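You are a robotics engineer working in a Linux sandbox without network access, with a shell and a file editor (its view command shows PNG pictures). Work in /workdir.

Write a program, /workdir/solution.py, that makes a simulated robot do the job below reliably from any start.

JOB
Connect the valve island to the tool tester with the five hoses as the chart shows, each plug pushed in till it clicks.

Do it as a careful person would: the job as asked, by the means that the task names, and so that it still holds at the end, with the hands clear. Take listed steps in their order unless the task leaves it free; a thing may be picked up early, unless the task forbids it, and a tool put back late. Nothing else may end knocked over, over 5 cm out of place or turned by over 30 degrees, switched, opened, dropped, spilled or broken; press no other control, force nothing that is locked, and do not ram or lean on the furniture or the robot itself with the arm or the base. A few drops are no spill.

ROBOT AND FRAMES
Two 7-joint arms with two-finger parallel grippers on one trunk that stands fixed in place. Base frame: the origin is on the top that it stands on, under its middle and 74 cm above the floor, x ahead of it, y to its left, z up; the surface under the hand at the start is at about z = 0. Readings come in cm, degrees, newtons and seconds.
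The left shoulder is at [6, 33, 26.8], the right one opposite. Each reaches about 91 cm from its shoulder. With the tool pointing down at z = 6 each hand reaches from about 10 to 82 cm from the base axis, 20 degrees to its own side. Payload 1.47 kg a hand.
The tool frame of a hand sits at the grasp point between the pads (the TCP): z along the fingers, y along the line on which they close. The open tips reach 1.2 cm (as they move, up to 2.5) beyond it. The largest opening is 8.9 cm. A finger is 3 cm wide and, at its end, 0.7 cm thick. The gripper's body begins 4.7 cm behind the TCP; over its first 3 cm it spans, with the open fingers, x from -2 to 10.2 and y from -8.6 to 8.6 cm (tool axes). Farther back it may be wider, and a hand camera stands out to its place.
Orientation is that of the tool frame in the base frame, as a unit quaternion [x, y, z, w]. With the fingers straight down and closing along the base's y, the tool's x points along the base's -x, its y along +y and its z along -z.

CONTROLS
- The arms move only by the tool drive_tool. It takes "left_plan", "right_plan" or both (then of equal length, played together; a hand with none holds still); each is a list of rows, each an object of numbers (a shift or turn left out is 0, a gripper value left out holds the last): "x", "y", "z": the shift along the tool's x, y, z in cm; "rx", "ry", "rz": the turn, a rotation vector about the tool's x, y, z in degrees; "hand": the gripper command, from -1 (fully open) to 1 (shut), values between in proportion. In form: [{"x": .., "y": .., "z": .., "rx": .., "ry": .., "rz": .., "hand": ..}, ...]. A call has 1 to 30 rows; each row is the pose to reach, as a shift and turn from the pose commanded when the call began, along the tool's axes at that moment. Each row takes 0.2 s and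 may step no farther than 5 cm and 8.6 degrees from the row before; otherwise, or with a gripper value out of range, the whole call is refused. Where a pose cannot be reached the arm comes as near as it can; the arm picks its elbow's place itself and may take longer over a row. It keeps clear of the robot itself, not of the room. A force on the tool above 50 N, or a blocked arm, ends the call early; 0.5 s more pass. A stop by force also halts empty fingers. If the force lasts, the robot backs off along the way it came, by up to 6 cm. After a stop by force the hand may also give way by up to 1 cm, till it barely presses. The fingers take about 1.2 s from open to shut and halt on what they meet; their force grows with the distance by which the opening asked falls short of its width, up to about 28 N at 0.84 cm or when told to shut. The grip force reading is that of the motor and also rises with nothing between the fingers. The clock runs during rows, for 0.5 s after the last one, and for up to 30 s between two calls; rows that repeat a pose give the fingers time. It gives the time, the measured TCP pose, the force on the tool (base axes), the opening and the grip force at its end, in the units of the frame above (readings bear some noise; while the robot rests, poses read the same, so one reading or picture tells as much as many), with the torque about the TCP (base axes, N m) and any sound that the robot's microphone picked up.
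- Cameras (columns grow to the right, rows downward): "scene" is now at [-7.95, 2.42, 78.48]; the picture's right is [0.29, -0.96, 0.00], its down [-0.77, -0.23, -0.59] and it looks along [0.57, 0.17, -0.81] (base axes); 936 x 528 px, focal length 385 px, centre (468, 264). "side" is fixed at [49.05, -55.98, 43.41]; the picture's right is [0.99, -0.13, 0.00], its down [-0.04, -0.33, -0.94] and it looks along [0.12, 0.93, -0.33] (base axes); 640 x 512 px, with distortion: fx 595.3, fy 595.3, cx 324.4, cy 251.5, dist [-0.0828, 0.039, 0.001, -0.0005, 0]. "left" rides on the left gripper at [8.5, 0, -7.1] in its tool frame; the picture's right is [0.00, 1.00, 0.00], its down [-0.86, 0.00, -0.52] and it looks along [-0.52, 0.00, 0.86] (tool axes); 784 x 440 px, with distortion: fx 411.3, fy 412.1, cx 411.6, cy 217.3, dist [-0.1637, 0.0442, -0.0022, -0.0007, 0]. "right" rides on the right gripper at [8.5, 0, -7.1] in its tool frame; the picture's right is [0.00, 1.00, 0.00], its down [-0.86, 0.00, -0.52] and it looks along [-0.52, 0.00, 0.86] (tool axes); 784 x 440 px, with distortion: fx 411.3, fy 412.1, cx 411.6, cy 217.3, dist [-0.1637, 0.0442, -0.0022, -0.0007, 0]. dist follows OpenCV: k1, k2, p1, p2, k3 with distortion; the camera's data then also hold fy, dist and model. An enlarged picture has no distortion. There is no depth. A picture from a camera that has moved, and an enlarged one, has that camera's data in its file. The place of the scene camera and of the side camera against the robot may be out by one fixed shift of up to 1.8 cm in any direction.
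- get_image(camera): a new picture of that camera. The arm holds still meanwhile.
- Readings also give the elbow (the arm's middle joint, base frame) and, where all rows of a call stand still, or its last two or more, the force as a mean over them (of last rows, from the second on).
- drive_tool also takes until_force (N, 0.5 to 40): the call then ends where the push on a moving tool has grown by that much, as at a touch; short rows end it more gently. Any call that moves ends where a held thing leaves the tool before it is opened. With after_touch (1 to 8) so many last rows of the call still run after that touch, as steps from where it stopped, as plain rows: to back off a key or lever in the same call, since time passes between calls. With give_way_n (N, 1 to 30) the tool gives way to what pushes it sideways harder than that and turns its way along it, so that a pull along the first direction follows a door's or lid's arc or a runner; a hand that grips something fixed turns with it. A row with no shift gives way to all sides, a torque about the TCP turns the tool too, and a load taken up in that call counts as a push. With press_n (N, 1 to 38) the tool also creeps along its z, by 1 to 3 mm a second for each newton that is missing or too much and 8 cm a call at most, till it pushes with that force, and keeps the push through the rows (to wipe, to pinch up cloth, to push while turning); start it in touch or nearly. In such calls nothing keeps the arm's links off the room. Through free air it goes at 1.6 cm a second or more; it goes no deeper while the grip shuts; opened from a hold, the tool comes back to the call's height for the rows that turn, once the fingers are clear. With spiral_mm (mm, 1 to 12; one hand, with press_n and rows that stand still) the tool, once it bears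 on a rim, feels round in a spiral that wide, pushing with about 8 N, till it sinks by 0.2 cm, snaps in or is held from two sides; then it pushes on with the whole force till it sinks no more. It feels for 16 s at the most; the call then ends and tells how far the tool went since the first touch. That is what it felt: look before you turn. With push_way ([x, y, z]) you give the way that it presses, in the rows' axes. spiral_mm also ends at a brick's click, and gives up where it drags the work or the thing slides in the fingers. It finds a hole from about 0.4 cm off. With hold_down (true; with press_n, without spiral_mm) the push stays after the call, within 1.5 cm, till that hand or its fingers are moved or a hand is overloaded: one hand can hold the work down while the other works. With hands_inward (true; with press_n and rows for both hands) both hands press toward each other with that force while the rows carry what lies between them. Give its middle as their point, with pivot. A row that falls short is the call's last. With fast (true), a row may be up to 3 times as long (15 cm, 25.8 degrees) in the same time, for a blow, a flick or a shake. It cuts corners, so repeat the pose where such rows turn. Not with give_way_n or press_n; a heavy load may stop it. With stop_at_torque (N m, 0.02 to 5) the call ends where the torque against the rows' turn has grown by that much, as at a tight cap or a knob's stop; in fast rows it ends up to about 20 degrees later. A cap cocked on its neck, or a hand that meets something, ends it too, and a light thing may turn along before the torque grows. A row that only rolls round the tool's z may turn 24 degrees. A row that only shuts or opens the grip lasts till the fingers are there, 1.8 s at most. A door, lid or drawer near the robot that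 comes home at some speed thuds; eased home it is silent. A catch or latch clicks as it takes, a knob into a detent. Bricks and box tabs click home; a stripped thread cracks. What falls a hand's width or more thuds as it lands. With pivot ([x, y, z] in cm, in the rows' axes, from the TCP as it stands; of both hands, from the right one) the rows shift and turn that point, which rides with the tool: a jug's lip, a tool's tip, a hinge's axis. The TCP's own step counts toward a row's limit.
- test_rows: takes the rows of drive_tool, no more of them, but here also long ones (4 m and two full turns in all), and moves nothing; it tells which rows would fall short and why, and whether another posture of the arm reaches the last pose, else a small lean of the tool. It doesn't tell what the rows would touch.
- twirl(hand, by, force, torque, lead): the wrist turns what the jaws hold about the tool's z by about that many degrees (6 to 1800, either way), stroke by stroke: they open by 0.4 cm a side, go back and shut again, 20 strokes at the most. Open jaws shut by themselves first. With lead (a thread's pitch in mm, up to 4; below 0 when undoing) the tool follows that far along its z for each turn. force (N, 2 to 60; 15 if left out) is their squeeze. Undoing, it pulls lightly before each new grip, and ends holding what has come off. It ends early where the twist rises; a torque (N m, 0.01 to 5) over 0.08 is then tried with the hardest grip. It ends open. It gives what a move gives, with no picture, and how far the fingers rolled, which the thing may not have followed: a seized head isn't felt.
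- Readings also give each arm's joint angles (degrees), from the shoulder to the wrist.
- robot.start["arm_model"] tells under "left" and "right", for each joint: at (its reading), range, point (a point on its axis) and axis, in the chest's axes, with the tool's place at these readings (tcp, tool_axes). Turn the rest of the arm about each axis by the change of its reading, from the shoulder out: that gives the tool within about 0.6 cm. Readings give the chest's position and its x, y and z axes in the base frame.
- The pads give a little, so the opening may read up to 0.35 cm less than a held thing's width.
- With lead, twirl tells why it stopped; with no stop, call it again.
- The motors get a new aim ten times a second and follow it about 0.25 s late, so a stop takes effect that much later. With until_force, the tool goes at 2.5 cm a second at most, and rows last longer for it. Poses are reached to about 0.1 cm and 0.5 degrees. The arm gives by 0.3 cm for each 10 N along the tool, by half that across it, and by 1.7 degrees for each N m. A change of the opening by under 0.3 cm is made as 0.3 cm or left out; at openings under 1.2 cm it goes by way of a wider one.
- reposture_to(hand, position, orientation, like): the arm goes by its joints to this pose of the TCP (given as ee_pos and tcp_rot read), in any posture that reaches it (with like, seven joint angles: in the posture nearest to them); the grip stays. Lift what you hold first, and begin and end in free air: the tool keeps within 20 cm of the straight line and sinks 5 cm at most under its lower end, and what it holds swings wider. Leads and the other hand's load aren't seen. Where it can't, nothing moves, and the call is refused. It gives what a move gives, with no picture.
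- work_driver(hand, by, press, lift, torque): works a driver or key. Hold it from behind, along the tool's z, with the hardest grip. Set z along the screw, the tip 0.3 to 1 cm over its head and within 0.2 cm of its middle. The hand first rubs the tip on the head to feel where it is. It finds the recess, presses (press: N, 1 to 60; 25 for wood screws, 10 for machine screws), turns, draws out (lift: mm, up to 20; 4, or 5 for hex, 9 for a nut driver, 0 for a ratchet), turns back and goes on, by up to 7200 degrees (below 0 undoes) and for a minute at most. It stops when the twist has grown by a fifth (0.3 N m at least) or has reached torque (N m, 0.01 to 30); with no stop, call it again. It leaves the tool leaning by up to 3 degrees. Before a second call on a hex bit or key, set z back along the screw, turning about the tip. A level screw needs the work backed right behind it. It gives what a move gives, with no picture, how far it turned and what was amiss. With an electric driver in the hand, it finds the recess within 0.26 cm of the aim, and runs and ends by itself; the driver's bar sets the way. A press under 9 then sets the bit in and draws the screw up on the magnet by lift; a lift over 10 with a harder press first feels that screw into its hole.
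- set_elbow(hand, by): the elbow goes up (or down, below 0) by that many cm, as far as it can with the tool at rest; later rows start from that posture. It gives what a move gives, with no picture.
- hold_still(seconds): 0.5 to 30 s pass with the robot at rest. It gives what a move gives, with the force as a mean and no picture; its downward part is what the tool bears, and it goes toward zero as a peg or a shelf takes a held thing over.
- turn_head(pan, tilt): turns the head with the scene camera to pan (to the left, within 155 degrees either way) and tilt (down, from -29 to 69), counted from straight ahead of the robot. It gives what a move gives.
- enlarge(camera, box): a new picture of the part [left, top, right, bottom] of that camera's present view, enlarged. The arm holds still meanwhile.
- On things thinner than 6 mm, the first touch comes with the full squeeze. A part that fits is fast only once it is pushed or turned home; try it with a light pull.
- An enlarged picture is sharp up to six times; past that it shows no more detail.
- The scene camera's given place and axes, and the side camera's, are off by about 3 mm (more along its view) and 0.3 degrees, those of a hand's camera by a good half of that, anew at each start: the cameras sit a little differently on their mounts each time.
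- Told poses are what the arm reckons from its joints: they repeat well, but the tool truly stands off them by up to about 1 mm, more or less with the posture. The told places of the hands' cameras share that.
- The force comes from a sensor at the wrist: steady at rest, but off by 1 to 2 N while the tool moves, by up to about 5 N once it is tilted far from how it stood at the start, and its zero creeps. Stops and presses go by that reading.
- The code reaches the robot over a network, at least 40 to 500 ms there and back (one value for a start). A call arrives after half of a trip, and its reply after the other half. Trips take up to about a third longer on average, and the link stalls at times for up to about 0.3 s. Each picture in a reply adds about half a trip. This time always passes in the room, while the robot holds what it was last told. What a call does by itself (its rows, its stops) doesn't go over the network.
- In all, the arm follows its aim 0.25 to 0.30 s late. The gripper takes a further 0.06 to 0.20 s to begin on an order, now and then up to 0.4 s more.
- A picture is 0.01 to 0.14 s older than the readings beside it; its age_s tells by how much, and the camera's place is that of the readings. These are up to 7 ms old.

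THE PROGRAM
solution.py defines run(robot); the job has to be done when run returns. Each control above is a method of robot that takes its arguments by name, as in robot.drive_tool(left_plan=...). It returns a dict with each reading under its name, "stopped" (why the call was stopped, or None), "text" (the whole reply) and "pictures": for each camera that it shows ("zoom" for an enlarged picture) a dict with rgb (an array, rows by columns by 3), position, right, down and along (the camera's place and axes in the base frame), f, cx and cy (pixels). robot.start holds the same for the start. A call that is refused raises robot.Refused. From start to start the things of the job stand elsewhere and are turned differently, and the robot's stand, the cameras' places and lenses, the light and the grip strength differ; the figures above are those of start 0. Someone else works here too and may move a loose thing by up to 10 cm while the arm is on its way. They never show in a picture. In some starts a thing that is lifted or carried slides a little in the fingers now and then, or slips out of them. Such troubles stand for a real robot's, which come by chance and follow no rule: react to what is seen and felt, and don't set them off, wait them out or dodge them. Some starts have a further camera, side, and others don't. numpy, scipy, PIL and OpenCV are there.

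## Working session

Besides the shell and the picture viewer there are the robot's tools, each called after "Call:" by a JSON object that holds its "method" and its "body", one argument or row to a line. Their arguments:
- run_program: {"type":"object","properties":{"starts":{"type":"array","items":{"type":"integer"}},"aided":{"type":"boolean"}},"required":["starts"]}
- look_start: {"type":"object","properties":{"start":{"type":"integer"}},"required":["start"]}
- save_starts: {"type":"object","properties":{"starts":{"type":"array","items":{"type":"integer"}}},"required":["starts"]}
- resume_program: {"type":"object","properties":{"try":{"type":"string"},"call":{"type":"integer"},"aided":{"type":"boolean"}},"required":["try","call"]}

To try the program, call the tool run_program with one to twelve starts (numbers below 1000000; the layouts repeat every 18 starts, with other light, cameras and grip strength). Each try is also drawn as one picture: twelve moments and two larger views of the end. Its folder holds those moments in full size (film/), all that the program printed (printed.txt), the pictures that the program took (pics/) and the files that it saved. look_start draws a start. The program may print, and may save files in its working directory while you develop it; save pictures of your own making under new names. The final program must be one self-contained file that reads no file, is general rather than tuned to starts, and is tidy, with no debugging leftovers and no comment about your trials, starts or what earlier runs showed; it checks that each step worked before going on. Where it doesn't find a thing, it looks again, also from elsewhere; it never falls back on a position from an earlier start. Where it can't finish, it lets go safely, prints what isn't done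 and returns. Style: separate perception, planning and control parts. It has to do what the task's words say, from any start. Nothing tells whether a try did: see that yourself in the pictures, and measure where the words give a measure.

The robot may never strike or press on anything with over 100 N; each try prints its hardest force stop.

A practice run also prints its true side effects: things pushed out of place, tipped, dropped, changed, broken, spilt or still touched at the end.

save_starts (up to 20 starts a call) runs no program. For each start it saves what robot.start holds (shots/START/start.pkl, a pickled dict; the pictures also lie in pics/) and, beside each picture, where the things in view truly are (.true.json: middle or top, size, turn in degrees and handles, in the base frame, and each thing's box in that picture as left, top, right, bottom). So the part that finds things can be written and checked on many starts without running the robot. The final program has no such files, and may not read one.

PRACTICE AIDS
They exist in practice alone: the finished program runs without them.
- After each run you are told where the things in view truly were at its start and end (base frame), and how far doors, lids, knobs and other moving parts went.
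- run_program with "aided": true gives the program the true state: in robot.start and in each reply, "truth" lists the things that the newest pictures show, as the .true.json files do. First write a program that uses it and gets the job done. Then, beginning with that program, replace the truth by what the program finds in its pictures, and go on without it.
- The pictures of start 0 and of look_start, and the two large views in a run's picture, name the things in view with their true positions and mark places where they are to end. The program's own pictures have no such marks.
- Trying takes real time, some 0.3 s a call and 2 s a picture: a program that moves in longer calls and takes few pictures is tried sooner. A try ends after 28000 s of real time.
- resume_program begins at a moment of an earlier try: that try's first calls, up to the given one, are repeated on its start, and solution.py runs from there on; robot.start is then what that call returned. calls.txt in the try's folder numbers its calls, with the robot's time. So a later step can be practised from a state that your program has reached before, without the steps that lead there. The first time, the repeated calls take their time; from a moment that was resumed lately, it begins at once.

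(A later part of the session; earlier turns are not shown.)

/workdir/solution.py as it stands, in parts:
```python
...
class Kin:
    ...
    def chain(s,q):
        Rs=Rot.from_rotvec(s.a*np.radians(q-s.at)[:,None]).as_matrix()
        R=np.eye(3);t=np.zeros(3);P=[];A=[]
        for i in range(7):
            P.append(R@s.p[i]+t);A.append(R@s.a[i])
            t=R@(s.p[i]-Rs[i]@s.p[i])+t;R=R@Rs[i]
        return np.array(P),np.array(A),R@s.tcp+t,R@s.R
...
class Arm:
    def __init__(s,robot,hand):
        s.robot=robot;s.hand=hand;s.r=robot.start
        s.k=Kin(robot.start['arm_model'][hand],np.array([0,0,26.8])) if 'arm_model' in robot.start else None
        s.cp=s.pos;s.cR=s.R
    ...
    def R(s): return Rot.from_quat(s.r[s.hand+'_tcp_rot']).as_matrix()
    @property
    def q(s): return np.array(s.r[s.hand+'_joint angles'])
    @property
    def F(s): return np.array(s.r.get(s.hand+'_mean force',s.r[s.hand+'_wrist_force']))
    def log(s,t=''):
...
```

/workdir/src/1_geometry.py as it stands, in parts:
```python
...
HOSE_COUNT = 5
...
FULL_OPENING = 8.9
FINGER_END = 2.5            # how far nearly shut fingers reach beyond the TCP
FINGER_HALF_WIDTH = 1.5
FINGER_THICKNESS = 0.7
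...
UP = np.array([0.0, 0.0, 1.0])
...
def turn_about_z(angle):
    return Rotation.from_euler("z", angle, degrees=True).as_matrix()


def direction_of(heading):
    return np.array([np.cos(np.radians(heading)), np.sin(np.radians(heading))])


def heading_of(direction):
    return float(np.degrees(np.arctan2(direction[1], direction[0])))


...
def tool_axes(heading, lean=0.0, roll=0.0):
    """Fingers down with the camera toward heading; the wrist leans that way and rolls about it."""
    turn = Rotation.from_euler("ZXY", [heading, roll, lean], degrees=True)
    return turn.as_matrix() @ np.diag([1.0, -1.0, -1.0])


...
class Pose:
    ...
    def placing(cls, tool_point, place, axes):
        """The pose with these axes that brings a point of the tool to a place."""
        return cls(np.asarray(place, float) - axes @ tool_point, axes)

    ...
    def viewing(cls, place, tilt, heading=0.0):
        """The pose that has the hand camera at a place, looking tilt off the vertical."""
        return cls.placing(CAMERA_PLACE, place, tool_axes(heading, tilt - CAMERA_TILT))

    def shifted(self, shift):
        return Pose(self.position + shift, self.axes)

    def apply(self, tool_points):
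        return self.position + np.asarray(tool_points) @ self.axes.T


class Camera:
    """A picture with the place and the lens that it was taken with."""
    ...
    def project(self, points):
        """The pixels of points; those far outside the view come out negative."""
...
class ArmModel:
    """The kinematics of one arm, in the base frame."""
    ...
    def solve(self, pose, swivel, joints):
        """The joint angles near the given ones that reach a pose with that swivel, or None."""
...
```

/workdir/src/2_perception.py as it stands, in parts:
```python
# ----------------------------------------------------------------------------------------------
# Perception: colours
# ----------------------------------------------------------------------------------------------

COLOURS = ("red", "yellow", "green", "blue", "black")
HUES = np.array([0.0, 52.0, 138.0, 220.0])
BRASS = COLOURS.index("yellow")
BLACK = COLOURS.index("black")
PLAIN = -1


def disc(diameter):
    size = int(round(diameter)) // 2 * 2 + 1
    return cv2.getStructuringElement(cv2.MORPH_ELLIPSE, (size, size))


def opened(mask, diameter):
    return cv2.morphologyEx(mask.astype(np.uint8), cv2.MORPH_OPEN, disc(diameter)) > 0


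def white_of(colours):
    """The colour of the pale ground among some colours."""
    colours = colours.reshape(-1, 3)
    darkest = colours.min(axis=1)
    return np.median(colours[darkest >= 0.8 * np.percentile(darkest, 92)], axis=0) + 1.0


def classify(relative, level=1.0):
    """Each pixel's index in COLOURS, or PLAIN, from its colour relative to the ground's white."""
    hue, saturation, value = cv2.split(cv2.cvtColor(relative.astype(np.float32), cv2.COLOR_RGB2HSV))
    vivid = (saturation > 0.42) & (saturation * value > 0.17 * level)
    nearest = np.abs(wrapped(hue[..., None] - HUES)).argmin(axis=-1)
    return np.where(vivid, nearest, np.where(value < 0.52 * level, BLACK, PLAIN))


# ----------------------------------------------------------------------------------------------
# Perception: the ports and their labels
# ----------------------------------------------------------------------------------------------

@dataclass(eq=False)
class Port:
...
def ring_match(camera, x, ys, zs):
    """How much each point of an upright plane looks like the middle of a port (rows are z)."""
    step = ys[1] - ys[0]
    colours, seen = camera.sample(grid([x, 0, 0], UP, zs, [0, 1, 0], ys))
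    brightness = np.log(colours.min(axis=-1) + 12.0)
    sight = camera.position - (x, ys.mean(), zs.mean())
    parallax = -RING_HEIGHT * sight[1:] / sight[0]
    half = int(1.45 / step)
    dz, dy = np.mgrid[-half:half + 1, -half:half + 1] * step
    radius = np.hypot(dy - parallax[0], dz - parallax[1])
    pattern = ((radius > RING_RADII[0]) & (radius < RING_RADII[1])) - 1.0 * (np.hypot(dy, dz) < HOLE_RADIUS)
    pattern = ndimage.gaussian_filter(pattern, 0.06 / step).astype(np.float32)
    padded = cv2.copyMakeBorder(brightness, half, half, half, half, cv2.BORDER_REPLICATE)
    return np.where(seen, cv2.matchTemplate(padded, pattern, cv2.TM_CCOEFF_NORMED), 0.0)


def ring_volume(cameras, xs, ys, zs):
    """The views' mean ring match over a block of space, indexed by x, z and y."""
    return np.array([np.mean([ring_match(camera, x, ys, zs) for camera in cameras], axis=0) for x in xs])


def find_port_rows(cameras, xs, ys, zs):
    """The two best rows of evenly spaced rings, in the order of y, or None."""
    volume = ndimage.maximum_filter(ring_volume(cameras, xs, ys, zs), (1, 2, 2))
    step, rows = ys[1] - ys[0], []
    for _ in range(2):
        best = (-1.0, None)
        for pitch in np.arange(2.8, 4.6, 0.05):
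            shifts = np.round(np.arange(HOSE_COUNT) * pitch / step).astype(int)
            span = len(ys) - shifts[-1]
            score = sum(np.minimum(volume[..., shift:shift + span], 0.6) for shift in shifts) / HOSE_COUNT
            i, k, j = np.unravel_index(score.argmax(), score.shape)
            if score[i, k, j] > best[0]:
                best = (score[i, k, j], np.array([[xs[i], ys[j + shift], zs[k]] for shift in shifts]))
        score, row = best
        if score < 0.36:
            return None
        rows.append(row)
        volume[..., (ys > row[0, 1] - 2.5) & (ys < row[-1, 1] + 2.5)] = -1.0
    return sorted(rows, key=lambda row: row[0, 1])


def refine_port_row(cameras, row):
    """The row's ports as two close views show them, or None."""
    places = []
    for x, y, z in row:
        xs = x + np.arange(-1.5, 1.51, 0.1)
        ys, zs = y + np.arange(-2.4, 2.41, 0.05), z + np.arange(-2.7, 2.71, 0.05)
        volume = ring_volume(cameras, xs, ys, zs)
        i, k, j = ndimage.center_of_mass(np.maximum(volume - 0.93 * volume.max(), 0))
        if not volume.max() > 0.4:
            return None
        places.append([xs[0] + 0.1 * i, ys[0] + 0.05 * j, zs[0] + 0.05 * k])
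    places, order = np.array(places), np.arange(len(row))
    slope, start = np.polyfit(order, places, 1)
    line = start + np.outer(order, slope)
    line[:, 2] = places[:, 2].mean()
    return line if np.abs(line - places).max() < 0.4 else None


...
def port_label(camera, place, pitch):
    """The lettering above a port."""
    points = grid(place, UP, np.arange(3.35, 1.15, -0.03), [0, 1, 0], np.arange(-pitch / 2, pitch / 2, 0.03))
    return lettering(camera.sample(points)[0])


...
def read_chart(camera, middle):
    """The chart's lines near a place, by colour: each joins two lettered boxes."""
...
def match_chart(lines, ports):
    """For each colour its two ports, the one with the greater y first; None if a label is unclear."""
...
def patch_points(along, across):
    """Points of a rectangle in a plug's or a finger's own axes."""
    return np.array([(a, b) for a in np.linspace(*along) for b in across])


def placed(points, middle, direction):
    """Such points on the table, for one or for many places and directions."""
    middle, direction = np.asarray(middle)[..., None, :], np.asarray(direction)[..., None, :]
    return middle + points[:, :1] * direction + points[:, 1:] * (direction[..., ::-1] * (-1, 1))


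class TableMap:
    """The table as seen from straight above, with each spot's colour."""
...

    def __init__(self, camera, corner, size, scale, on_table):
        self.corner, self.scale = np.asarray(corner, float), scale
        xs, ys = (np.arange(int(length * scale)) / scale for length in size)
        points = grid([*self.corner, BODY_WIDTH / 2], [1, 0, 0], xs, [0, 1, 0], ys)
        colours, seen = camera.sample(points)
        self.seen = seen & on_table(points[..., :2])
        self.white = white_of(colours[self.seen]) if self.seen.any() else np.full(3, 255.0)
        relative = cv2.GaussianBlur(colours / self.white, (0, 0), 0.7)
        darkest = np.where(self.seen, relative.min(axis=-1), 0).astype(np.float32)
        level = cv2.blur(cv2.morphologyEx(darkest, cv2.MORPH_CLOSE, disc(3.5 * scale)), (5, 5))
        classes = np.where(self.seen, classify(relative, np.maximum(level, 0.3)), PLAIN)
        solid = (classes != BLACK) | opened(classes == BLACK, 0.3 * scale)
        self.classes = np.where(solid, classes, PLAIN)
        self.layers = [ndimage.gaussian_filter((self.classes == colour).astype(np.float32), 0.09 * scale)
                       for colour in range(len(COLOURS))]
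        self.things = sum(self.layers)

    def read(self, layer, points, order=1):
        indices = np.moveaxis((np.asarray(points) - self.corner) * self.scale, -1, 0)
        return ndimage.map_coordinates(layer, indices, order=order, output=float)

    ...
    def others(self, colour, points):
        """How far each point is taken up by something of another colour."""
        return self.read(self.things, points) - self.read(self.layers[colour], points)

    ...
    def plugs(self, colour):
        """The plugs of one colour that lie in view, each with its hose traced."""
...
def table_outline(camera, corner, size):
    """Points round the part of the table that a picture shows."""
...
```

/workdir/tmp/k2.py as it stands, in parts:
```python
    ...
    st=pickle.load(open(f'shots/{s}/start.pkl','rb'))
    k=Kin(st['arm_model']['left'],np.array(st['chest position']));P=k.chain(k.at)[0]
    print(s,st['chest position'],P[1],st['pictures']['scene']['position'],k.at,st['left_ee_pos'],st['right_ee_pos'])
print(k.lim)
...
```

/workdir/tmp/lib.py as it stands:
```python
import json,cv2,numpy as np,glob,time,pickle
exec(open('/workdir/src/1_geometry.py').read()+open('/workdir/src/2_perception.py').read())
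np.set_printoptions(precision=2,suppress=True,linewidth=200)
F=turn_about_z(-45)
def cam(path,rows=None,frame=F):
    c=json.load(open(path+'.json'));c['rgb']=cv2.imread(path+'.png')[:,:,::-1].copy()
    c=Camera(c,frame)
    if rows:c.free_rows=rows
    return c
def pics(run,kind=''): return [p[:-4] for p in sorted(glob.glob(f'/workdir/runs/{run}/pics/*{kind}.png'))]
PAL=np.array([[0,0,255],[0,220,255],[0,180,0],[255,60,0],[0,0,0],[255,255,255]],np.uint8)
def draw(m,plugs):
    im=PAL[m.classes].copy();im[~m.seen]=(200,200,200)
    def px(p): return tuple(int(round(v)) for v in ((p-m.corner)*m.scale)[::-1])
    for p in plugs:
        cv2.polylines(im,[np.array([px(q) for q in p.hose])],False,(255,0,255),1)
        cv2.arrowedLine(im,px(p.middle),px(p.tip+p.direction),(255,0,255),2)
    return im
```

View /workdir/tmp/ov.png

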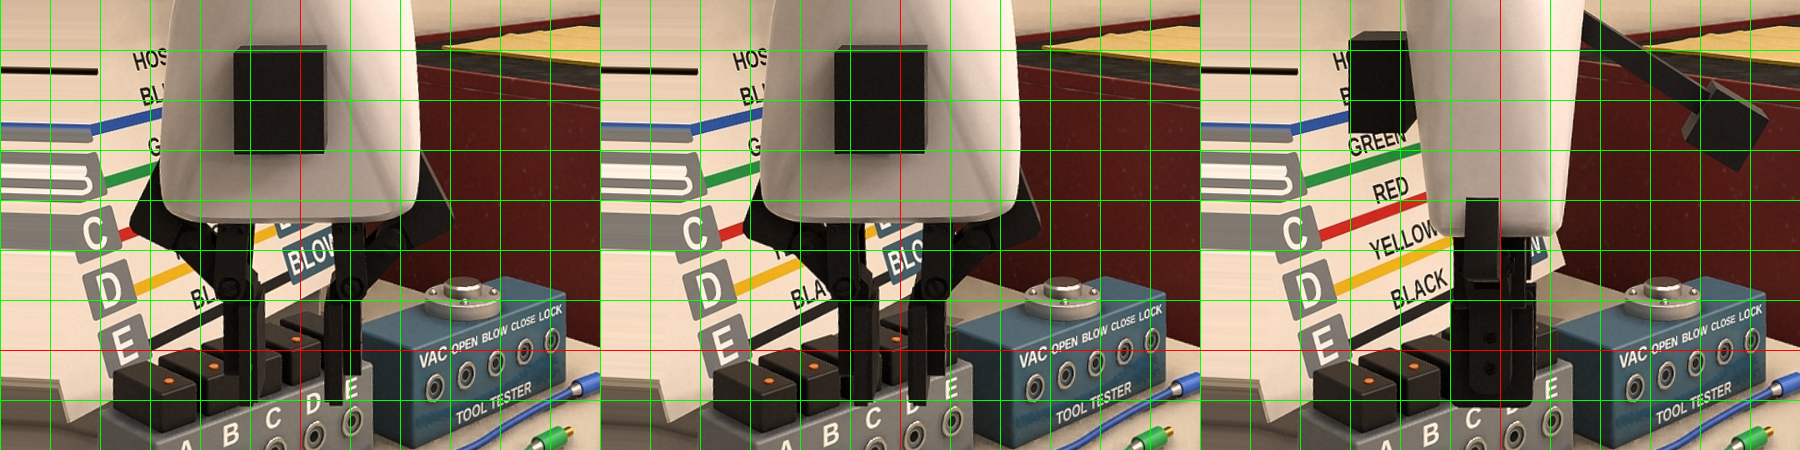

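```bash
cd /workdir/src; python3 - <<'E'
s=open('2_perception.py').read()
a=s.index('def find_port_rows');b=s.index('def refine_port_row')
s=s[:a]+'''def find_port_row(cameras, xs, ys, zs, known):
    """The best row of evenly spaced rings beside the known rows, or None."""
    volume = ndimage.maximum_filter(ring_volume(cameras, xs, ys, zs), (1, 2, 2))
    for row in known:
        volume[..., (ys > row[0, 1] - 2.5) & (ys < row[-1, 1] + 2.5)] = 0.0
    best_score, best_row = 0.34, None
    for pitch in np.arange(2.8, 4.6, 0.04):
        shifts = np.round(np.arange(HOSE_COUNT) * pitch / (ys[1] - ys[0])).astype(int)
        rings = np.array([volume[..., shift:shift + len(ys) - shifts[-1]] for shift in shifts])
        score = (rings.min(axis=0) + rings.mean(axis=0)) / 2
        i, k, j = np.unravel_index(score.argmax(), score.shape)
        if score[i, k, j] > best_score and rings[:, i, k, j].min() > 0.27:
            best_score, best_row = score[i, k, j], np.array([[xs[i], ys[j + shift], zs[k]] for shift in shifts])
    return best_row


'''+s[b:]
s=s.replace('''        xs = x + np.arange(-1.5, 1.51, 0.1)''','''        xs = x + np.arange(-1.2, 1.21, 0.1)''')
s=s.replace('''        i, k, j = ndimage.center_of_mass(np.maximum(volume - 0.93 * volume.max(), 0))
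        if not volume.max() > 0.4:
            return None
''','''        if volume.max() < 0.35:
            return None
        i, k, j = ndimage.center_of_mass(np.maximum(volume - 0.9 * volume.max(), 0))
''')
s=s.replace('''    def __init__(self, camera, corner, size, scale, on_table):
        self.corner, self.scale = np.asarray(corner, float), scale''','''    def __init__(self, camera, bench, corner, size, scale):
        self.corner, self.scale = np.asarray(corner, float), scale''')
s=s.replace('''seen & on_table(points[..., :2])''','''seen & bench.shows(points, camera.position)''')
s=s.replace('''# ----------------------------------------------------------------------------------------------
# Perception: hoses and plugs on the table
# ----------------------------------------------------------------------------------------------
''','''# ----------------------------------------------------------------------------------------------
# Perception: the table, the hoses and their plugs
# ----------------------------------------------------------------------------------------------

class Bench:
    """What stands fixed: the two boxes with their ports, and the table."""

    def __init__(self, rows):
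        self.rows = rows
        self.ports = [port for row in rows for port in row]
        self.face = max(port.place[0] for port in self.ports)
        self.first, self.last = self.ports[0].place[1], self.ports[-1].place[1]
        self.blocks = []
        for row in rows:
            (x, left, z), right = row[0].place, row[-1].place[1]
            self.blocks.append(np.array([[x - 10, left - 2.4, -5], [x + 0.1, right + 2.4, z + 4.0]]))
            self.blocks.append(np.array([[x - 10, left - 1.6, -5], [x - 0.5, right + 1.6, z + 7.3]]))
        self.outline = np.empty((0, 2), np.float32)

    def add_table(self, points):
        self.outline = cv2.convexHull(np.vstack([self.outline, points]).astype(np.float32))[:, 0]

    def inside_table(self, points):
        """How far points lie within the table's outline."""
        edges = np.roll(self.outline, -1, axis=0) - self.outline
        inward = edges[:, ::-1] * (-1, 1) / np.linalg.norm(edges, axis=1, keepdims=True)
        return (np.asarray(points)[..., :2] @ inward.T - (self.outline * inward).sum(axis=1)).min(axis=-1)

    def shows(self, points, eye):
        """Which points are on the table, and not behind a box as seen from an eye."""
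        shown = (self.inside_table(points) > -1.0) & (points[..., 0] > self.face - 6)
        for block in self.blocks:
            entry, leave = (block[:, None, None] - eye) / (points - eye + 1e-9)
            entry, leave = np.minimum(entry, leave).max(axis=-1), np.maximum(entry, leave).min(axis=-1)
            shown &= entry > np.minimum(leave, 1.0)
        return shown

    def clearance(self, points):
        """The least distance from some points to the boxes."""
        return min(np.linalg.norm(np.maximum(np.maximum(low - points, points - high), 0), axis=-1).min()
                   for low, high in self.blocks)

''')
open('2_perception.py','w').write(s)
E
cat > 3_planning.py <<'E'
# ----------------------------------------------------------------------------------------------
# Planning: the arm's posture
# ----------------------------------------------------------------------------------------------

ELBOW_OUT = np.array([80.0, 40.0, -80.0, 110.0, 30.0, 80.0, 0.0])
POLE_FOOT = np.array([-3.0, 0.0, 0.0])


def plan_posture(model, pose, head):
    """Joint angles for a pose in the base frame, or None.

    The elbow swings away from the chart, as far as the pole of the robot's head leaves room.
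    """
    pole, joints = np.linspace(POLE_FOOT, head, 30), ELBOW_OUT
    for swivel in range(64, -25, -8):
        joints = model.solve(pose, swivel, joints)
        if joints is None:
            return None
        shoulder, elbow, wrist = model.chain(joints)[0][[1, 3, 5]]
        links = np.vstack([np.linspace(shoulder, elbow, 10), np.linspace(elbow, wrist, 10)])
        within = np.all((joints > model.limits[:, 0] + 6) & (joints < model.limits[:, 1] - 6))
        if within and np.linalg.norm(links[:, None] - pole, axis=-1).min() > 16.0:
            return joints
    return None


# ----------------------------------------------------------------------------------------------
# Planning: grasps
# ----------------------------------------------------------------------------------------------

PLUG_LEAN = 8.0             # keeps the hand's body off the box while a plug goes in
PLUG_OPENING = 2.6
HOSE_OPENING = 2.0
GRIP_BEHIND_TIP = 3.5
FINGERTIPS = np.array([0.0, 0.0, FINGER_END])


@dataclass
class Grasp:
    plug: Plug
    spot: np.ndarray            # where the fingers come down
    direction: np.ndarray       # of the hose there, toward the plug's tip
    heading: float
    lean: float
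    opening: float
    reach: float                # how far the spot is from the plug's tip

    @property
    def on_plug(self):
        return self.reach < 5.0

    @property
    def pose(self):
        """The tool's pose with the fingers' lowest edge on the table."""
        height = FINGER_HALF_WIDTH * abs(np.sin(np.radians(self.lean)))
        return Pose.placing(FINGERTIPS, [*self.spot, height], tool_axes(self.heading, self.lean))


def hand_points(opening):
    """Points on the hand's outline, in its tool frame."""
    gap = opening / 2
    sections = [(2.5, 1.6, gap + 0.7), (1.2, 1.6, gap + 1.5), (-0.7, 1.6, gap + 1.6), (-2.5, 1.6, gap + 2.0),
                (-3.5, 1.2, gap + 3.4), (-4.6, 1.2, gap + 5.3), (-5.6, 1.2, gap + 5.2), (-5.0, 2.8, 5.2),
                (-8.0, 3.1, 5.3), (-12.0, 3.5, 5.2), (-8.3, 5.8, 1.9)]
    points = [(a * x, b * y, z) for z, x, y in sections for a in (-1, 0, 1) for b in (-1, 0, 1)]
    return np.array(points + [(x, y, -6.5) for x in (7.0, 9.0, 10.6) for y in (-2.2, 2.2)])


def crowding(table, grasp):
    """The share of the fingers' room that other hoses take up."""
    half = grasp.opening / 2 + FINGER_THICKNESS + 0.15
    room = placed(patch_points((-1.7, 1.7, 18), np.linspace(-half, half, 21)), grasp.spot, grasp.direction)
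    taken = table.others(grasp.plug.colour, room) > 0.5
    own_nipple = np.linalg.norm(room - (grasp.plug.tip - 0.6 * grasp.plug.direction), axis=1) < 1.1
    return float((taken & ~own_nipple).mean())


def grasp_fits(bench, table, grasp):
    """Whether the fingers have room there, and the hand keeps off the boxes and within its range."""
    return (grasp.spot[1] < bench.last - 4 and bench.inside_table(grasp.spot) > 0.3
            and bench.clearance(grasp.pose.apply(hand_points(grasp.opening))) > 0.5
            and crowding(table, grasp) < 0.015)


def plug_grasp(plug, opening=PLUG_OPENING):
    """The grasp from which a plug can be pushed into a port."""
    return Grasp(plug, plug.tip - GRIP_BEHIND_TIP * plug.direction, plug.direction,
                 heading_of(-plug.direction), PLUG_LEAN, opening, GRIP_BEHIND_TIP)


def plug_grasps(plug):
    return [plug_grasp(plug, opening) for opening in (PLUG_OPENING, 2.1)]


def hose_grasps(plug, best_reach, farthest):
    """Grasps along a plug's hose, the more handy ones first."""
    ranked = []
    for index in range(4, len(plug.hose) - 4, 2):
        reach = np.linalg.norm(plug.tip - plug.hose[0]) + index * TableMap.TRACE_STEP
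        if reach > farthest:
            break
        direction = plug.hose[index - 4] - plug.hose[index + 4]
        direction /= np.linalg.norm(direction)
        spot = plug.hose[index - 2:index + 3].mean(axis=0)
        for side in (-1, 1):
            heading = heading_of(side * direction)
            cost = abs(reach - best_reach) + (3 if side > 0 else 0) + (50 if abs(heading) > 135 else 0)
            ranked.append((cost, Grasp(plug, spot, direction, heading, 0.0, HOSE_OPENING, reach)))
    return [grasp for _, grasp in sorted(ranked, key=lambda entry: entry[0])]


# ----------------------------------------------------------------------------------------------
# Planning: where the hoses wait
# ----------------------------------------------------------------------------------------------

LANE_PITCH = 4.4


def lane_range(bench):
    """The least and the greatest x for a hose that waits beside the boxes."""
    xs = np.arange(bench.face, bench.face + 45, 0.25)
    room = bench.inside_table(np.column_stack([xs, np.full_like(xs, bench.first - 4)]))
    return bench.face + 6.0, xs[room > 3.5].max()


def plan_lanes(bench, xs):
    """For hoses that lie at these x, lanes in the same order and with room between them."""
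    low, high = lane_range(bench)
    lanes = np.linspace(low, high, len(xs))
    return lanes[np.argsort(np.argsort(xs))]


E
cat > 4_control.py <<'E'
# ----------------------------------------------------------------------------------------------
# Control: the arm
# ----------------------------------------------------------------------------------------------

class Setback(Exception):
    """A step didn't work out; the job goes on from a new look."""


class Arm:
    """One arm with its hand and its camera, commanded in the bench frame."""

    def __init__(self, robot, side, frame):
        self.robot, self.side, self.frame = robot, side, frame
        self.reply = robot.start
        self.model = ArmModel(robot.start["arm_model"][side], np.array(robot.start["chest position"]))
        self.head = np.array(robot.start["pictures"]["scene"]["position"], float)

    def reading(self, name):
        return np.array(self.reply[f"{self.side}_{name}"], float)

    @property
    def pose(self):
        axes = Rotation.from_quat(self.reading("tcp_rot")).as_matrix()
        return Pose(self.reading("ee_pos") @ self.frame, self.frame.T @ axes)

    @property
    def force(self):
        steady = f"{self.side}_mean force" in self.reply
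        return self.reading("mean force" if steady else "wrist_force") @ self.frame

    @property
    def width(self):
        return float(self.reading("width"))

    @property
    def heard_click(self):
        return any(line.startswith("heard") and ("snap" in line or "click" in line)
                   for line in self.reply["text"].splitlines())

    def in_base(self, pose):
        return Pose(self.frame @ pose.position, self.frame @ pose.axes)

    def posture(self, pose):
        return plan_posture(self.model, self.in_base(pose), self.head)

    def drive(self, steps, opening=None, **options):
        """One call of rows, each a shift and a turn in the bench frame; tells why it stopped."""
        axes = self.pose.axes
        rows = [dict(zip(("x", "y", "z", "rx", "ry", "rz"), map(float, np.r_[shift @ axes, turn @ axes])))
                for shift, turn in steps]
        if opening is not None:
            rows[0]["hand"] = float(np.clip(1 - 2 * opening / FULL_OPENING, -1, 1))
        self.reply = self.robot.drive_tool(**{f"{self.side}_plan": rows}, **options)
        return self.reply["stopped"]

    def nudge(self, shift, step=1.0, **options):
        """Shift the tool from its commanded pose, which also holds under a load."""
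        count = max(1, int(np.ceil(np.linalg.norm(shift) / step)))
        return self.drive([(np.asarray(shift, float) * (i + 1) / count, np.zeros(3)) for i in range(count)], **options)

    def grip(self, opening):
        self.nudge(np.zeros(3), opening=opening)

    def follow(self, *poses, step=3.0, opening=None):
        """Take the unloaded tool through some poses in straight lines."""
        path, last = [], self.pose
        for pose in poses:
            shift = pose.position - last.position
            turn = Rotation.from_matrix(pose.axes @ last.axes.T).as_rotvec()
            count = max(1, int(np.ceil(max(np.linalg.norm(shift) / step, np.degrees(np.linalg.norm(turn)) / 7.5))))
            path += [Pose(last.position + shift * part, Rotation.from_rotvec(turn * part).as_matrix() @ last.axes)
                     for part in np.arange(1, count + 1) / count]
            last = pose
        for first in range(0, len(path), 30):
            start = self.pose
            stopped = self.drive([(pose.position - start.position,
                                   Rotation.from_matrix(pose.axes @ start.axes.T).as_rotvec(degrees=True))
                                  for pose in path[first:first + 30]], opening)
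            if stopped:
                raise Setback(f"a move was stopped: {stopped}")
        if np.linalg.norm(self.pose.position - last.position) > 1.0:
            raise Setback("a move fell short")

    def reposture(self, pose, joints):
        """Go by the joints to a pose of the base frame."""
        self.reply = self.robot.reposture_to(
            hand=self.side, position=pose.position.tolist(), like=joints.tolist(),
            orientation=Rotation.from_matrix(pose.axes).as_quat().tolist())

    def travel(self, pose):
        """Go through free air to a pose, with the elbow away from the chart."""
        joints = self.posture(pose)
        if joints is None:
            raise Setback("a pose is out of reach")
        try:
            self.reposture(self.in_base(pose), joints)
        except self.robot.Refused:
            self.follow(pose)
        if self.reply["stopped"]:
            raise Setback(f"a move was stopped: {self.reply['stopped']}")

    def rise(self, height, opening=None):
        """Lift the tool straight up to that height, if it is lower."""
        pose = self.pose
        if pose.position[2] < height - 0.5 or opening is not None:
            self.follow(pose.shifted(UP * max(height - pose.position[2], 0)), opening=opening)

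    def look(self):
        camera = Camera(self.robot.get_image(camera=self.side)["pictures"][self.side], self.frame)
        finger_end = FINGER_END - 1.3 * (self.width / FULL_OPENING) ** 3
        camera.free_rows = camera.project(self.pose.apply([FINGER_HALF_WIDTH + 0.2, 0, finger_end + 0.1]))[1]
        self.lens = camera
        self.lens_pose = self.pose
        return camera

    def zoom(self, points):
        """An enlarged picture of some points."""
        pixels = self.lens.project(self.lens_pose.apply((np.asarray(points) - self.pose.position) @ self.pose.axes))
        size = np.array(self.lens.rgb.shape[1::-1])
        half = np.clip((np.ptp(pixels, axis=0) / size).max(), 1 / 6, 0.95) * size / 2
        middle = np.clip((pixels.min(axis=0) + pixels.max(axis=0)) / 2, half, size - half)
        box = [int(value) for value in np.r_[middle - half, middle + half]]
        return Camera(self.robot.enlarge(camera=self.side, box=box)["pictures"]["zoom"], self.frame)


# ----------------------------------------------------------------------------------------------
# Control: taking, laying down and pushing in
# ----------------------------------------------------------------------------------------------

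ARM_GIVE = 0.03             # cm for each newton along the fingers
PUSH_LIMIT = 33.0


def touch_down(arm, pose):
    """Bring the fingers down on the table at a pose, and ease off; tells the TCP's height at the touch."""
    arm.follow(pose.shifted(1.0 * UP), step=2.5)
    free = arm.force[2]
    arm.nudge(-1.6 * UP, step=0.2, until_force=4.0)
    height = arm.pose.position[2]
    arm.nudge(UP * (0.12 + ARM_GIVE * max(arm.force[2] - free, 0)))
    if height > pose.position[2] + 0.45:
        raise Setback("the fingers came down on something")
    return height


def close_on(arm, grasp):
    arm.grip(0.0)
    check_hold(arm, grasp)


def check_hold(arm, grasp):
    least, most = (1.2, 1.62) if grasp.on_plug else (0.2, 0.8)
    if not least < arm.width < most:
        raise Setback(f"the fingers read {arm.width:.2f} cm")


def lay_down(arm, grasp):
    """Lower what the fingers hold to just above the table, and let go."""
    arm.nudge(UP * (grasp.pose.position[2] + 0.5 - arm.pose.position[2]), until_force=6.0)
    arm.grip(grasp.opening)


def push_home(arm, tip, hole):
    """Push the held plug at a hole, yielding sideways. Tells whether it clicked."""
    free, clicked, touch = arm.force, False, None
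    step = np.array([-0.7, 0.0, 0.0])
    for _ in range(22):
        arm.nudge(step, step=0.25)
        load = arm.force - free
        depth = hole[0] - arm.pose.apply(tip)[0]
        if arm.heard_click:
            clicked = True
            break
        if touch is None and load[0] > 2.5:
            touch = depth
        on_face = load[0] > 12.0 and depth < 0.6 and depth - touch < 0.25
        if on_face or load[0] > PUSH_LIMIT or depth > 2.0 or arm.reply["stopped"]:
            break
        advance = 0.15 if np.linalg.norm(load[1:]) > 4.0 else 0.3
        step = np.array([-advance, 0.015 * load[1], 0.015 * load[2] - (0.15 * advance if load[0] > 2.5 else 0)])
    unload(arm, free)
    return clicked


def unload(arm, free):
    """Give way till the tool bears no more than it did in free air."""
    for _ in range(4):
        load = arm.force - free
        if np.linalg.norm(load) < 2.5:
            break
        arm.nudge(load * (0.052, 0.02, 0.02) + UP * 0.008 * load[0], step=0.5)


def holds_fast(arm, free):
    """Try a seated plug with a light pull."""
    seat = arm.pose.position[0]
    arm.nudge([0.3, 0, 0], step=0.3)
    fast = free[0] - arm.force[0] > 2.0 and arm.pose.position[0] - seat < 0.25
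    arm.nudge([-0.25, 0, 0], step=0.3)
    return fast


E
cat > 5_job.py <<'E'
# ----------------------------------------------------------------------------------------------
# The job
# ----------------------------------------------------------------------------------------------

SEARCH_HEADING = -45.0      # the bench lies across the robot's left front
SEARCH_STATIONS = ((29, 52), (29, 72), (29, 62), (29, 42), (35, 50), (24, 52), (24, 74), (33, 66))
CHART_VIEWS = ((14, -12, 36, 66, -14), (18, -4, 30, 72, -4), (12, -6, 42, 56, -8), (16, -20, 38, 68, -25))
TRAVEL_HEIGHT = 14.0
CARRY_HEIGHT = 10.0
PROBES = ((0, 0), (0, 1), (0, -1), (1, 0), (-1, 0), (1, 1), (-1, -1), (-1, 1), (1, -1), (0, 2), (0, -2))
PROBE_STEP = 0.28


class Job:
    def __init__(self, robot):
        self.robot = robot
        frame = turn_about_z(SEARCH_HEADING)
        self.arm, self.idle_arm = Arm(robot, "left", frame), Arm(robot, "right", frame)
        self.bench = None
        self.wiring = {}
        self.connected = set()
        self.lanes = {}
        self.aim_error = np.zeros(3)

    # Getting to know the bench.

    def make_room(self):
        """Swing the right arm aside and bring the left one over the bench."""
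        joints = self.idle_arm.reading("joint angles") - 65 * np.eye(7)[0]
        pose = self.idle_arm.model.chain(joints)[2]
        self.idle_arm.reposture(pose.shifted(UP * max(40 - pose.position[2], 0)), joints)
        self.arm.rise(46.0)
        self.arm.travel(Pose(np.array([20.0, 50.0, 44.0]), tool_axes(0.0)))

    def search_ports(self):
        """Look along the bench till both rows of ports are found."""
        rows = []
        for x, y in SEARCH_STATIONS:
            cameras = []
            for place, tilt in (((x - 7, y, 24), 42), ((x, y, 19), 62)):
                self.arm.travel(Pose.viewing(place, tilt))
                cameras.append(self.arm.look())
            row = find_port_row(cameras, np.arange(x - 30, x - 15, 0.4), np.arange(y - 20, y + 20, 0.12),
                                np.arange(0.5, 9, 0.12), rows)
            if row is not None:
                rows.append(row)
            if len(rows) == 2:
                return sorted(rows, key=lambda row: row[0, 1])
        raise Setback("the ports weren't found")

    def measure_ports(self, row):
        """Take a close look at a row of ports: their places and their labels."""
        middle = row.mean(axis=0)
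        corners = [row[0] + (0, -2.6, -2), row[-1] + (0, 2.6, -2), row[0] + (0, -2.6, 4), row[-1] + (0, 2.6, 4)]
        for back in (0.0, 3.0):
            cameras = []
            for offset, tilt in (((11 + back, 0, 16), 38), ((19 + back, 0, 9), 66)):
                self.arm.travel(Pose.viewing(middle + offset, tilt))
                cameras.append(self.arm.zoom(corners))
            places = refine_port_row(cameras, row)
            if places is not None:
                pitch = places[1, 1] - places[0, 1]
                return [Port(place, port_label(cameras[1], place, pitch)) for place in places]
        raise Setback("a row of ports couldn't be measured")

    def read_wiring(self):
        middle = np.array([self.bench.face, (self.bench.first + self.bench.last) / 2, 0.0])
        lines = {}
        for *offset, tilt, heading in CHART_VIEWS:
            self.arm.travel(Pose.viewing(middle + offset, tilt, heading))
            lines.update(read_chart(self.arm.look(), middle + (-20, -3, 18)))
            wiring = match_chart(lines, self.bench.ports) if len(lines) == HOSE_COUNT else None
            if wiring:
                return wiring
        raise Setback("the chart couldn't be read")

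    def learn_bench(self):
        self.make_room()
        rows = [self.measure_ports(row) for row in self.search_ports()[::-1]][::-1]
        self.bench = Bench(rows)
        self.wiring = self.read_wiring()

    # Looking at the hoses.

    def survey(self, y):
        """Look down on the table round that y: its map and the loose plugs on it."""
        self.arm.rise(TRAVEL_HEIGHT)
        self.arm.travel(Pose.viewing((self.bench.face + 22, y, 47), 18.5))
        camera = self.arm.look()
        corner, size = np.array([self.bench.face - 6, y - 44]), (42, 92)
        self.bench.add_table(table_outline(camera, corner, size))
        table = TableMap(camera, self.bench, corner, size, 10)
        return table, {colour: table.plugs(colour) for colour in self.wiring}


def run(robot):
    job = Job(robot)
    job.learn_bench()
    job.survey(job.bench.first + 14)
E
cat > 9_dev.py <<'E'


# ---- development harness ----
import time as _t, pickle as _pk
np.set_printoptions(precision=2, suppress=True, linewidth=220)
_log = open('log.txt', 'w')
def LOG(*a):
    print(*a, file=_log, flush=True)
class _Spy:
    def __init__(s, r):
        s._r = r; s.start = r.start; s.Refused = r.Refused; s.n = 0; s.job = None
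    def __getattr__(s, name):
        f = getattr(s._r, name)
        def g(**kw):
            import sys
            who = []; fr = sys._getframe(1)
            while fr and len(who) < 4: who.append(fr.f_code.co_name); fr = fr.f_back
            who = '<'.join(w for w in who if w not in ('drive', 'reposture'))
            try: r = f(**kw)
            except s.Refused as e:
                s.n += 1; LOG(s.n, 'REFUSED', name, who, e); raise
            s.n += 1
            if 'left_ee_pos' in r and name not in ('get_image', 'enlarge'):
                F = turn_about_z(-45); R = F.T @ Rotation.from_quat(r['left_tcp_rot']).as_matrix()
                std = ('time', 'chest', 'head ', 'left_', 'right_', 'left joints', 'right joints')
                LOG(s.n, r['time'], who, 'p', np.array(r['left_ee_pos']) @ F, 'h%.0f' % heading_of(R[:, 0]), 'F', np.array(r.get('left_mean force', r['left_wrist_force'])) @ F,
                    'w', r['left_width'], 'q', [int(v) for v in r['left_joint angles']] if name == 'reposture_to' or 'follow' in who else '', *[l for l in r['text'].split('\n') if not l.startswith(std)])
            else: LOG(s.n, name, who)
            return r
        return g
def _wrap(owner, name, show):
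    get = (lambda: owner[name]) if isinstance(owner, dict) else (lambda: getattr(owner, name))
    f = get()
    def g(*a, **k):
        r = f(*a, **k); show(r, *a); return r
    if isinstance(owner, dict): owner[name] = g
    else: setattr(owner, name, g)
_PAL = np.array([[0,0,255],[0,220,255],[0,180,0],[255,60,0],[0,0,0],[255,255,255]], np.uint8)
def _show_plugs(r, m, colour):
    LOG('   plugs', COLOURS[colour], [(p.middle.round(2).tolist(), round(heading_of(p.direction)), len(p.hose), round(p.covered, 1)) for p in r])
_wrap(TableMap, 'plugs', _show_plugs)
_wrap(globals(), 'find_port_row', lambda r, *a: LOG('   row', None if r is None else r[[0, 4]].ravel()))
_wrap(globals(), 'refine_port_row', lambda r, *a: LOG('   fine', None if r is None else r[[0, 4]].ravel()))
_wrap(globals(), 'read_chart', lambda r, *a: LOG('   chart', list(r)))
_wrap(globals(), 'match_chart', lambda r, l, ports: LOG('   wiring', r and {COLOURS[c]: [ports.index(p) for p in v] for c, v in r.items()}))
_wrap(globals(), 'held_tip', lambda r, *a: LOG('   held tip', r))
_init = Setback.__init__
def _sb(self, *a): _init(self, *a); LOG('   SETBACK', *a)
Setback.__init__ = _sb
_run = run
def run(robot):
    _run(_Spy(robot))
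E
cd ..; cat > mk.sh <<'E'
#!/bin/bash
cd /workdir
if [ "$1" = clean ]; then cat src/[1-5]_*.py > solution.py; else cat src/[1-5]_*.py src/9_dev.py $1 > solution.py; fi
python3 -m py_compile solution.py
E
chmod +x mk.sh; ./mk.sh; cat > tmp/t4.py <<'E'
exec(open('tmp/lib.py').read());exec(open('src/3_planning.py').read())
st=pickle.load(open('shots/8/start.pkl','rb'));M=ArmModel(st['arm_model']['left'],np.array(st['chest position']));head=np.array([-8,2.4,78.])
def post(p): return plan_posture(M,Pose(F@p.position,F@p.axes),head)
def dev(a,b):
    qa,qb=post(a),post(b)
    if qa is None or qb is None: return None,qa,qb
    P=np.array([M.chain(qa+(qb-qa)*t)[2].position@F for t in np.linspace(0,1,11)]);L=np.linspace(a.position,b.position,11)
    return (P-L).min(0),(P-L).max(0),qb,M.swivel(qb)
seq=[Pose(np.array([20.,50,44]),tool_axes(0))]
for x,y in ((29, 52), (29, 72), (29, 62), (29, 42), (35, 50), (24, 52), (24, 74), (33, 66)): seq+=[Pose.viewing((x-7,y,24),42),Pose.viewing((x,y,19),62)]
for m in ([9,79,4.2],[9,55,4.2]): seq+=[Pose.viewing(np.add(m,o),t) for o,t in (((11,0,16),38),((19,0,9),66),((22,0,9),66))]
seq+=[Pose.viewing(np.add([9,67,0],v[:3]),v[3],v[4]) for v in ((14, -12, 36, 66, -14), (18, -4, 30, 72, -4), (12, -6, 42, 56, -8), (16, -20, 38, 68, -25))]
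seq+=[Pose.viewing((31,62,47),18.5),Pose(np.array([14.,35,12]),tool_axes(90)),Pose(np.array([14.,1,12]),tool_axes(90)),Pose.viewing((31,62,47),18.5),Pose(np.array([30.,1,12]),tool_axes(-90)),Pose.viewing((31,40,47),18.5),Pose(np.array([14.,38,10]),tool_axes(-90,8)),Pose(np.array([20.,60,10]),tool_axes(-45,8)),Pose(np.array([14.,86,10]),tool_axes(0,8))]
for a,b in zip(seq,seq[1:]): print(b.position,*dev(a,b))
E
python3 tmp/t4.py
```

```text
[12.31 52.   18.64] [-0.   -0.   -0.66] [3.1  0.17 0.  ] [  94.02   58.16 -103.58  123.67   45.73   85.42  -75.24] 63.99859720106588
[18.06 52.   17.27] [-0. -0.  0.] [0.16 0.05 0.17] [ 77.57  60.49 -85.77  97.29  33.87  97.65 -61.82] 63.99620419205694
[12.31 72.   18.64] [-0.   -0.16 -0.46] [ 1.33 -0.    0.01] [ 49.77  59.16 -86.3   91.89  48.33  86.89 -84.28] 63.99996584571317
[18.06 72.   17.27] [-0.   -0.   -0.05] [0.45 0.12 0.02] [ 35.72  66.59 -73.19  58.97  33.25 101.68 -67.03] 64.00055925670219
[12.31 62.   18.64] [-0.   -0.01 -0.01] [1.19 0.24 0.63] [ 72.17  57.9  -95.35 110.38  47.22  85.03 -81.89] 63.98575610912603
[18.06 62.   17.27] [ 0.   -0.01 -0.01] [0.24 0.04 0.06] [ 58.58  62.46 -80.22  83.14  33.18  97.41 -66.27] 63.99979004501564
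[12.31 42.   18.64] [-0.   -0.46 -0.  ] [2.63 0.   5.07] [ 127.18   38.34 -113.32  134.77   28.95   74.59  -50.13] 39.999882230225325
[18.06 42.   17.27] [-0.  0. -0.] [0.6  0.19 2.5 ] [ 94.41  59.51 -89.92 105.68  35.43 100.33 -54.68] 64.00001194314468
[18.31 50.   18.64] [ 0.   -0.17 -0.28] [0.26 0.   0.01] [ 92.05  57.68 -98.38 114.8   47.2   87.59 -67.55] 63.98584899268947
[24.06 50.   17.27] [ 0.   -0.04  0.  ] [0.43 0.   0.17] [ 71.54  61.99 -80.67  82.84  36.06 103.8  -54.74] 63.99945315943898
[ 7.31 52.   18.64] [-0.  0. -0.] [1.33 1.07 3.2 ] [ 104.54   45.02 -109.61  133.29   33.67   75.09  -71.17] 48.00018593898783
[13.06 52.   17.27] [-0.  0. -0.] [0.4  0.25 1.4 ] [ 84.02  59.7  -90.61 108.92  32.45  93.44 -66.34] 63.98952794339099
[ 7.31 74.   18.64] [-0.   -0.26 -0.46] [1.79 0.   0.04] [ 47.41  58.89 -87.86  95.82  48.21  84.99 -90.54] 63.99724234367678
[13.06 74.   17.27] [-0.   -0.   -0.06] [0.2  0.05 0.  ] [ 38.19  64.9  -75.87  70.09  32.09  95.57 -73.32] 63.99980287500457
[16.31 66.   18.64] [-0.01 -0.02 -0.01] [ 0.34 -0.    0.01] [ 60.5   58.63 -88.44  96.39  48.19  87.46 -78.51] 63.99122435463596
[22.06 66.   17.27] [-0.03 -0.03 -0.04] [0.55 0.07 0.05] [ 43.47  65.94 -73.89  61.18  34.31 104.1  -61.99] 64.0066557280075
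[10.71 79.   14.17] [-0.03 -0.03 -0.63] [ 0.96  0.1  -0.  ] [ 35.61  63.31 -79.49  84.22  55.23  83.4  -88.64] 64.00234537839232
[16.97 79.   12.24] None [ 35.61  63.31 -79.49  84.22  55.23  83.4  -88.64] None
[19.97 79.   12.24] None None None
[10.71 55.   14.17] None None [ 88.81  60.13 -99.06 128.67  54.02  78.99 -82.83]
[16.97 55.   12.24] [-0.   -0.02 -0.  ] [0.29 0.01 0.1 ] [ 71.25  64.7  -79.56  96.05  34.08  93.88 -62.53] 63.99589105464489
[19.97 55.   12.24] [0. 0. 0.] [0.04 0.02 0.02] [ 67.26  65.75 -77.35  87.98  34.7   97.14 -59.64] 63.9968750230435
[12.29 57.67 35.04] [0. 0. 0.] [1.44 0.37 0.66] [ 76.    50.56 -98.26  87.02  15.52 104.81 -83.19] 63.99965509133428
[15.95 63.77 30.2 ] [ 0.   -0.14  0.  ] [0.57 0.   0.55] [ 49.35  57.3  -80.33  62.47  17.76 113.89 -72.33] 63.99824494370779
[10.4  62.49 39.14] [-0.   -0.05  0.  ] [0.4  0.   0.54] [ 62.53  46.5  -99.05  76.61  22.26 109.78 -84.72] 63.999798551222064
[14.98 51.67 37.43] [-0.   -0.   -0.16] [0.51 0.05 0.  ] [  88.91   49.38 -101.4    88.21   11.62  105.51  -85.7 ] 63.99934474712306
[24.25 62.   38.22] [-0.07 -0.75 -2.39] [0.23 0.   0.  ] [  63.33   46.46 -102.22   81.02   59.49  101.13  -70.71] 63.990075216169544
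[14. 35. 12.] [-0.01 -1.23 -0.  ] [5.67 0.02 1.66] [ 142.76   40.56 -111.14  149.11   45.73   57.9    42.18] 40.0001750262734
[14.  1. 12.] None [ 142.76   40.56 -111.14  149.11   45.73   57.9    42.18] None
[24.25 62.   38.22] None None [  63.33   46.46 -102.22   81.02   59.49  101.13  -70.71]
[30.  1. 12.] [-0.01 -0.01 -6.09] [8.08 8.56 0.01] [ 90.4   24.56 -19.19 104.41   9.92  52.66 -68.22] 7.997249937188577
[24.25 40.   38.22] [-0.01 -0.   -6.79] [4.42 6.81 0.01] [ 124.86   38.5  -123.38  107.66   40.67   86.51  -46.99] 47.999437398679845
[14. 38. 10.] [-0.   -0.8  -1.23] [ 3.4  0.  -0. ] [ 138.88   40.11 -104.3   151.17   43.98   47.63 -136.26] 40.00135179521366
[20. 60. 10.] [-0.   -0.72 -0.  ] [2.61 0.   3.41] [  75.62   63.17  -84.48  112.56   59.51   71.19 -120.53] 63.9979720821744
[14. 86. 10.] [-0. -0. -0.] [3.63 0.66 0.39] [ 15.54  71.82 -69.88  54.92  55.68  86.38 -79.34] 63.99995375231874
```

```bash
cd /workdir; python3 - <<'E'
s=open('src/5_job.py').read()
s=s.replace('''        for back in (0.0, 3.0):
            cameras = []
            for offset, tilt in (((11 + back, 0, 16), 38), ((19 + back, 0, 9), 66)):
                self.arm.travel(Pose.viewing(middle + offset, tilt))
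                cameras.append(self.arm.zoom(corners))
''','''        for distance in (20.0, 23.0):
            cameras = []
            for tilt in (36, 64):
                self.look_at(middle, distance, tilt)
                cameras.append(self.arm.zoom(corners))
''')
s=s.replace('''    def search_ports(self):''','''    def look_at(self, target, distance, tilt):
        """Point the hand camera at a target from in front, or from the near side if that is too far."""
        for heading in (0, -12, -24, -36):
            offset = np.r_[np.sin(np.radians(tilt)) * direction_of(heading), np.cos(np.radians(tilt))]
            pose = Pose.viewing(target + distance * offset, tilt + 2, heading)
            if self.arm.posture(pose.shifted([1.5, 1.5, 0])) is not None:
                break
        self.arm.travel(pose)

    def search_ports(self):''')
open('src/5_job.py','w').write(s)
s=open('src/4_control.py').read()
a=s.index('    def look(self):');b=s.index('# ------',a)
s=s[:a]+'''    def look(self):
        """A picture from the hand camera, with its fingers left out."""
        self.picture = self.robot.get_image(camera=self.side)["pictures"][self.side]
        self.picture_pose = self.pose
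        camera = Camera(self.picture, self.frame)
        finger_end = FINGER_END - 1.3 * (self.width / FULL_OPENING) ** 3
        camera.free_rows = camera.project(self.pose.apply([FINGER_HALF_WIDTH + 0.2, 0, finger_end + 0.1]))[1]
        return camera

    def zoom(self, points):
        """An enlarged picture of some points."""
        in_tool = (np.asarray(points) - self.pose.position) @ self.pose.axes
        camera = Camera(self.picture, self.frame)
        pixels, size = camera.project(self.picture_pose.apply(in_tool)), np.array(camera.rgb.shape[1::-1])
        half = np.clip((np.ptp(pixels, axis=0) / size).max(), 1 / 6, 0.95) * size / 2
        middle = np.clip((pixels.min(axis=0) + pixels.max(axis=0)) / 2, half, size - half)
        box = [int(value) for value in np.r_[middle - half, middle + half]]
        return Camera(self.robot.enlarge(camera=self.side, box=box)["pictures"]["zoom"], self.frame)


'''+s[b:]
s=s.replace('''["position"], float)

    def reading''','''["position"], float)
        self.picture, self.picture_pose = robot.start["pictures"][side], self.pose

    def reading''')
open('src/4_control.py','w').write(s)
E
./mk.sh
```

```text
(no output)
```

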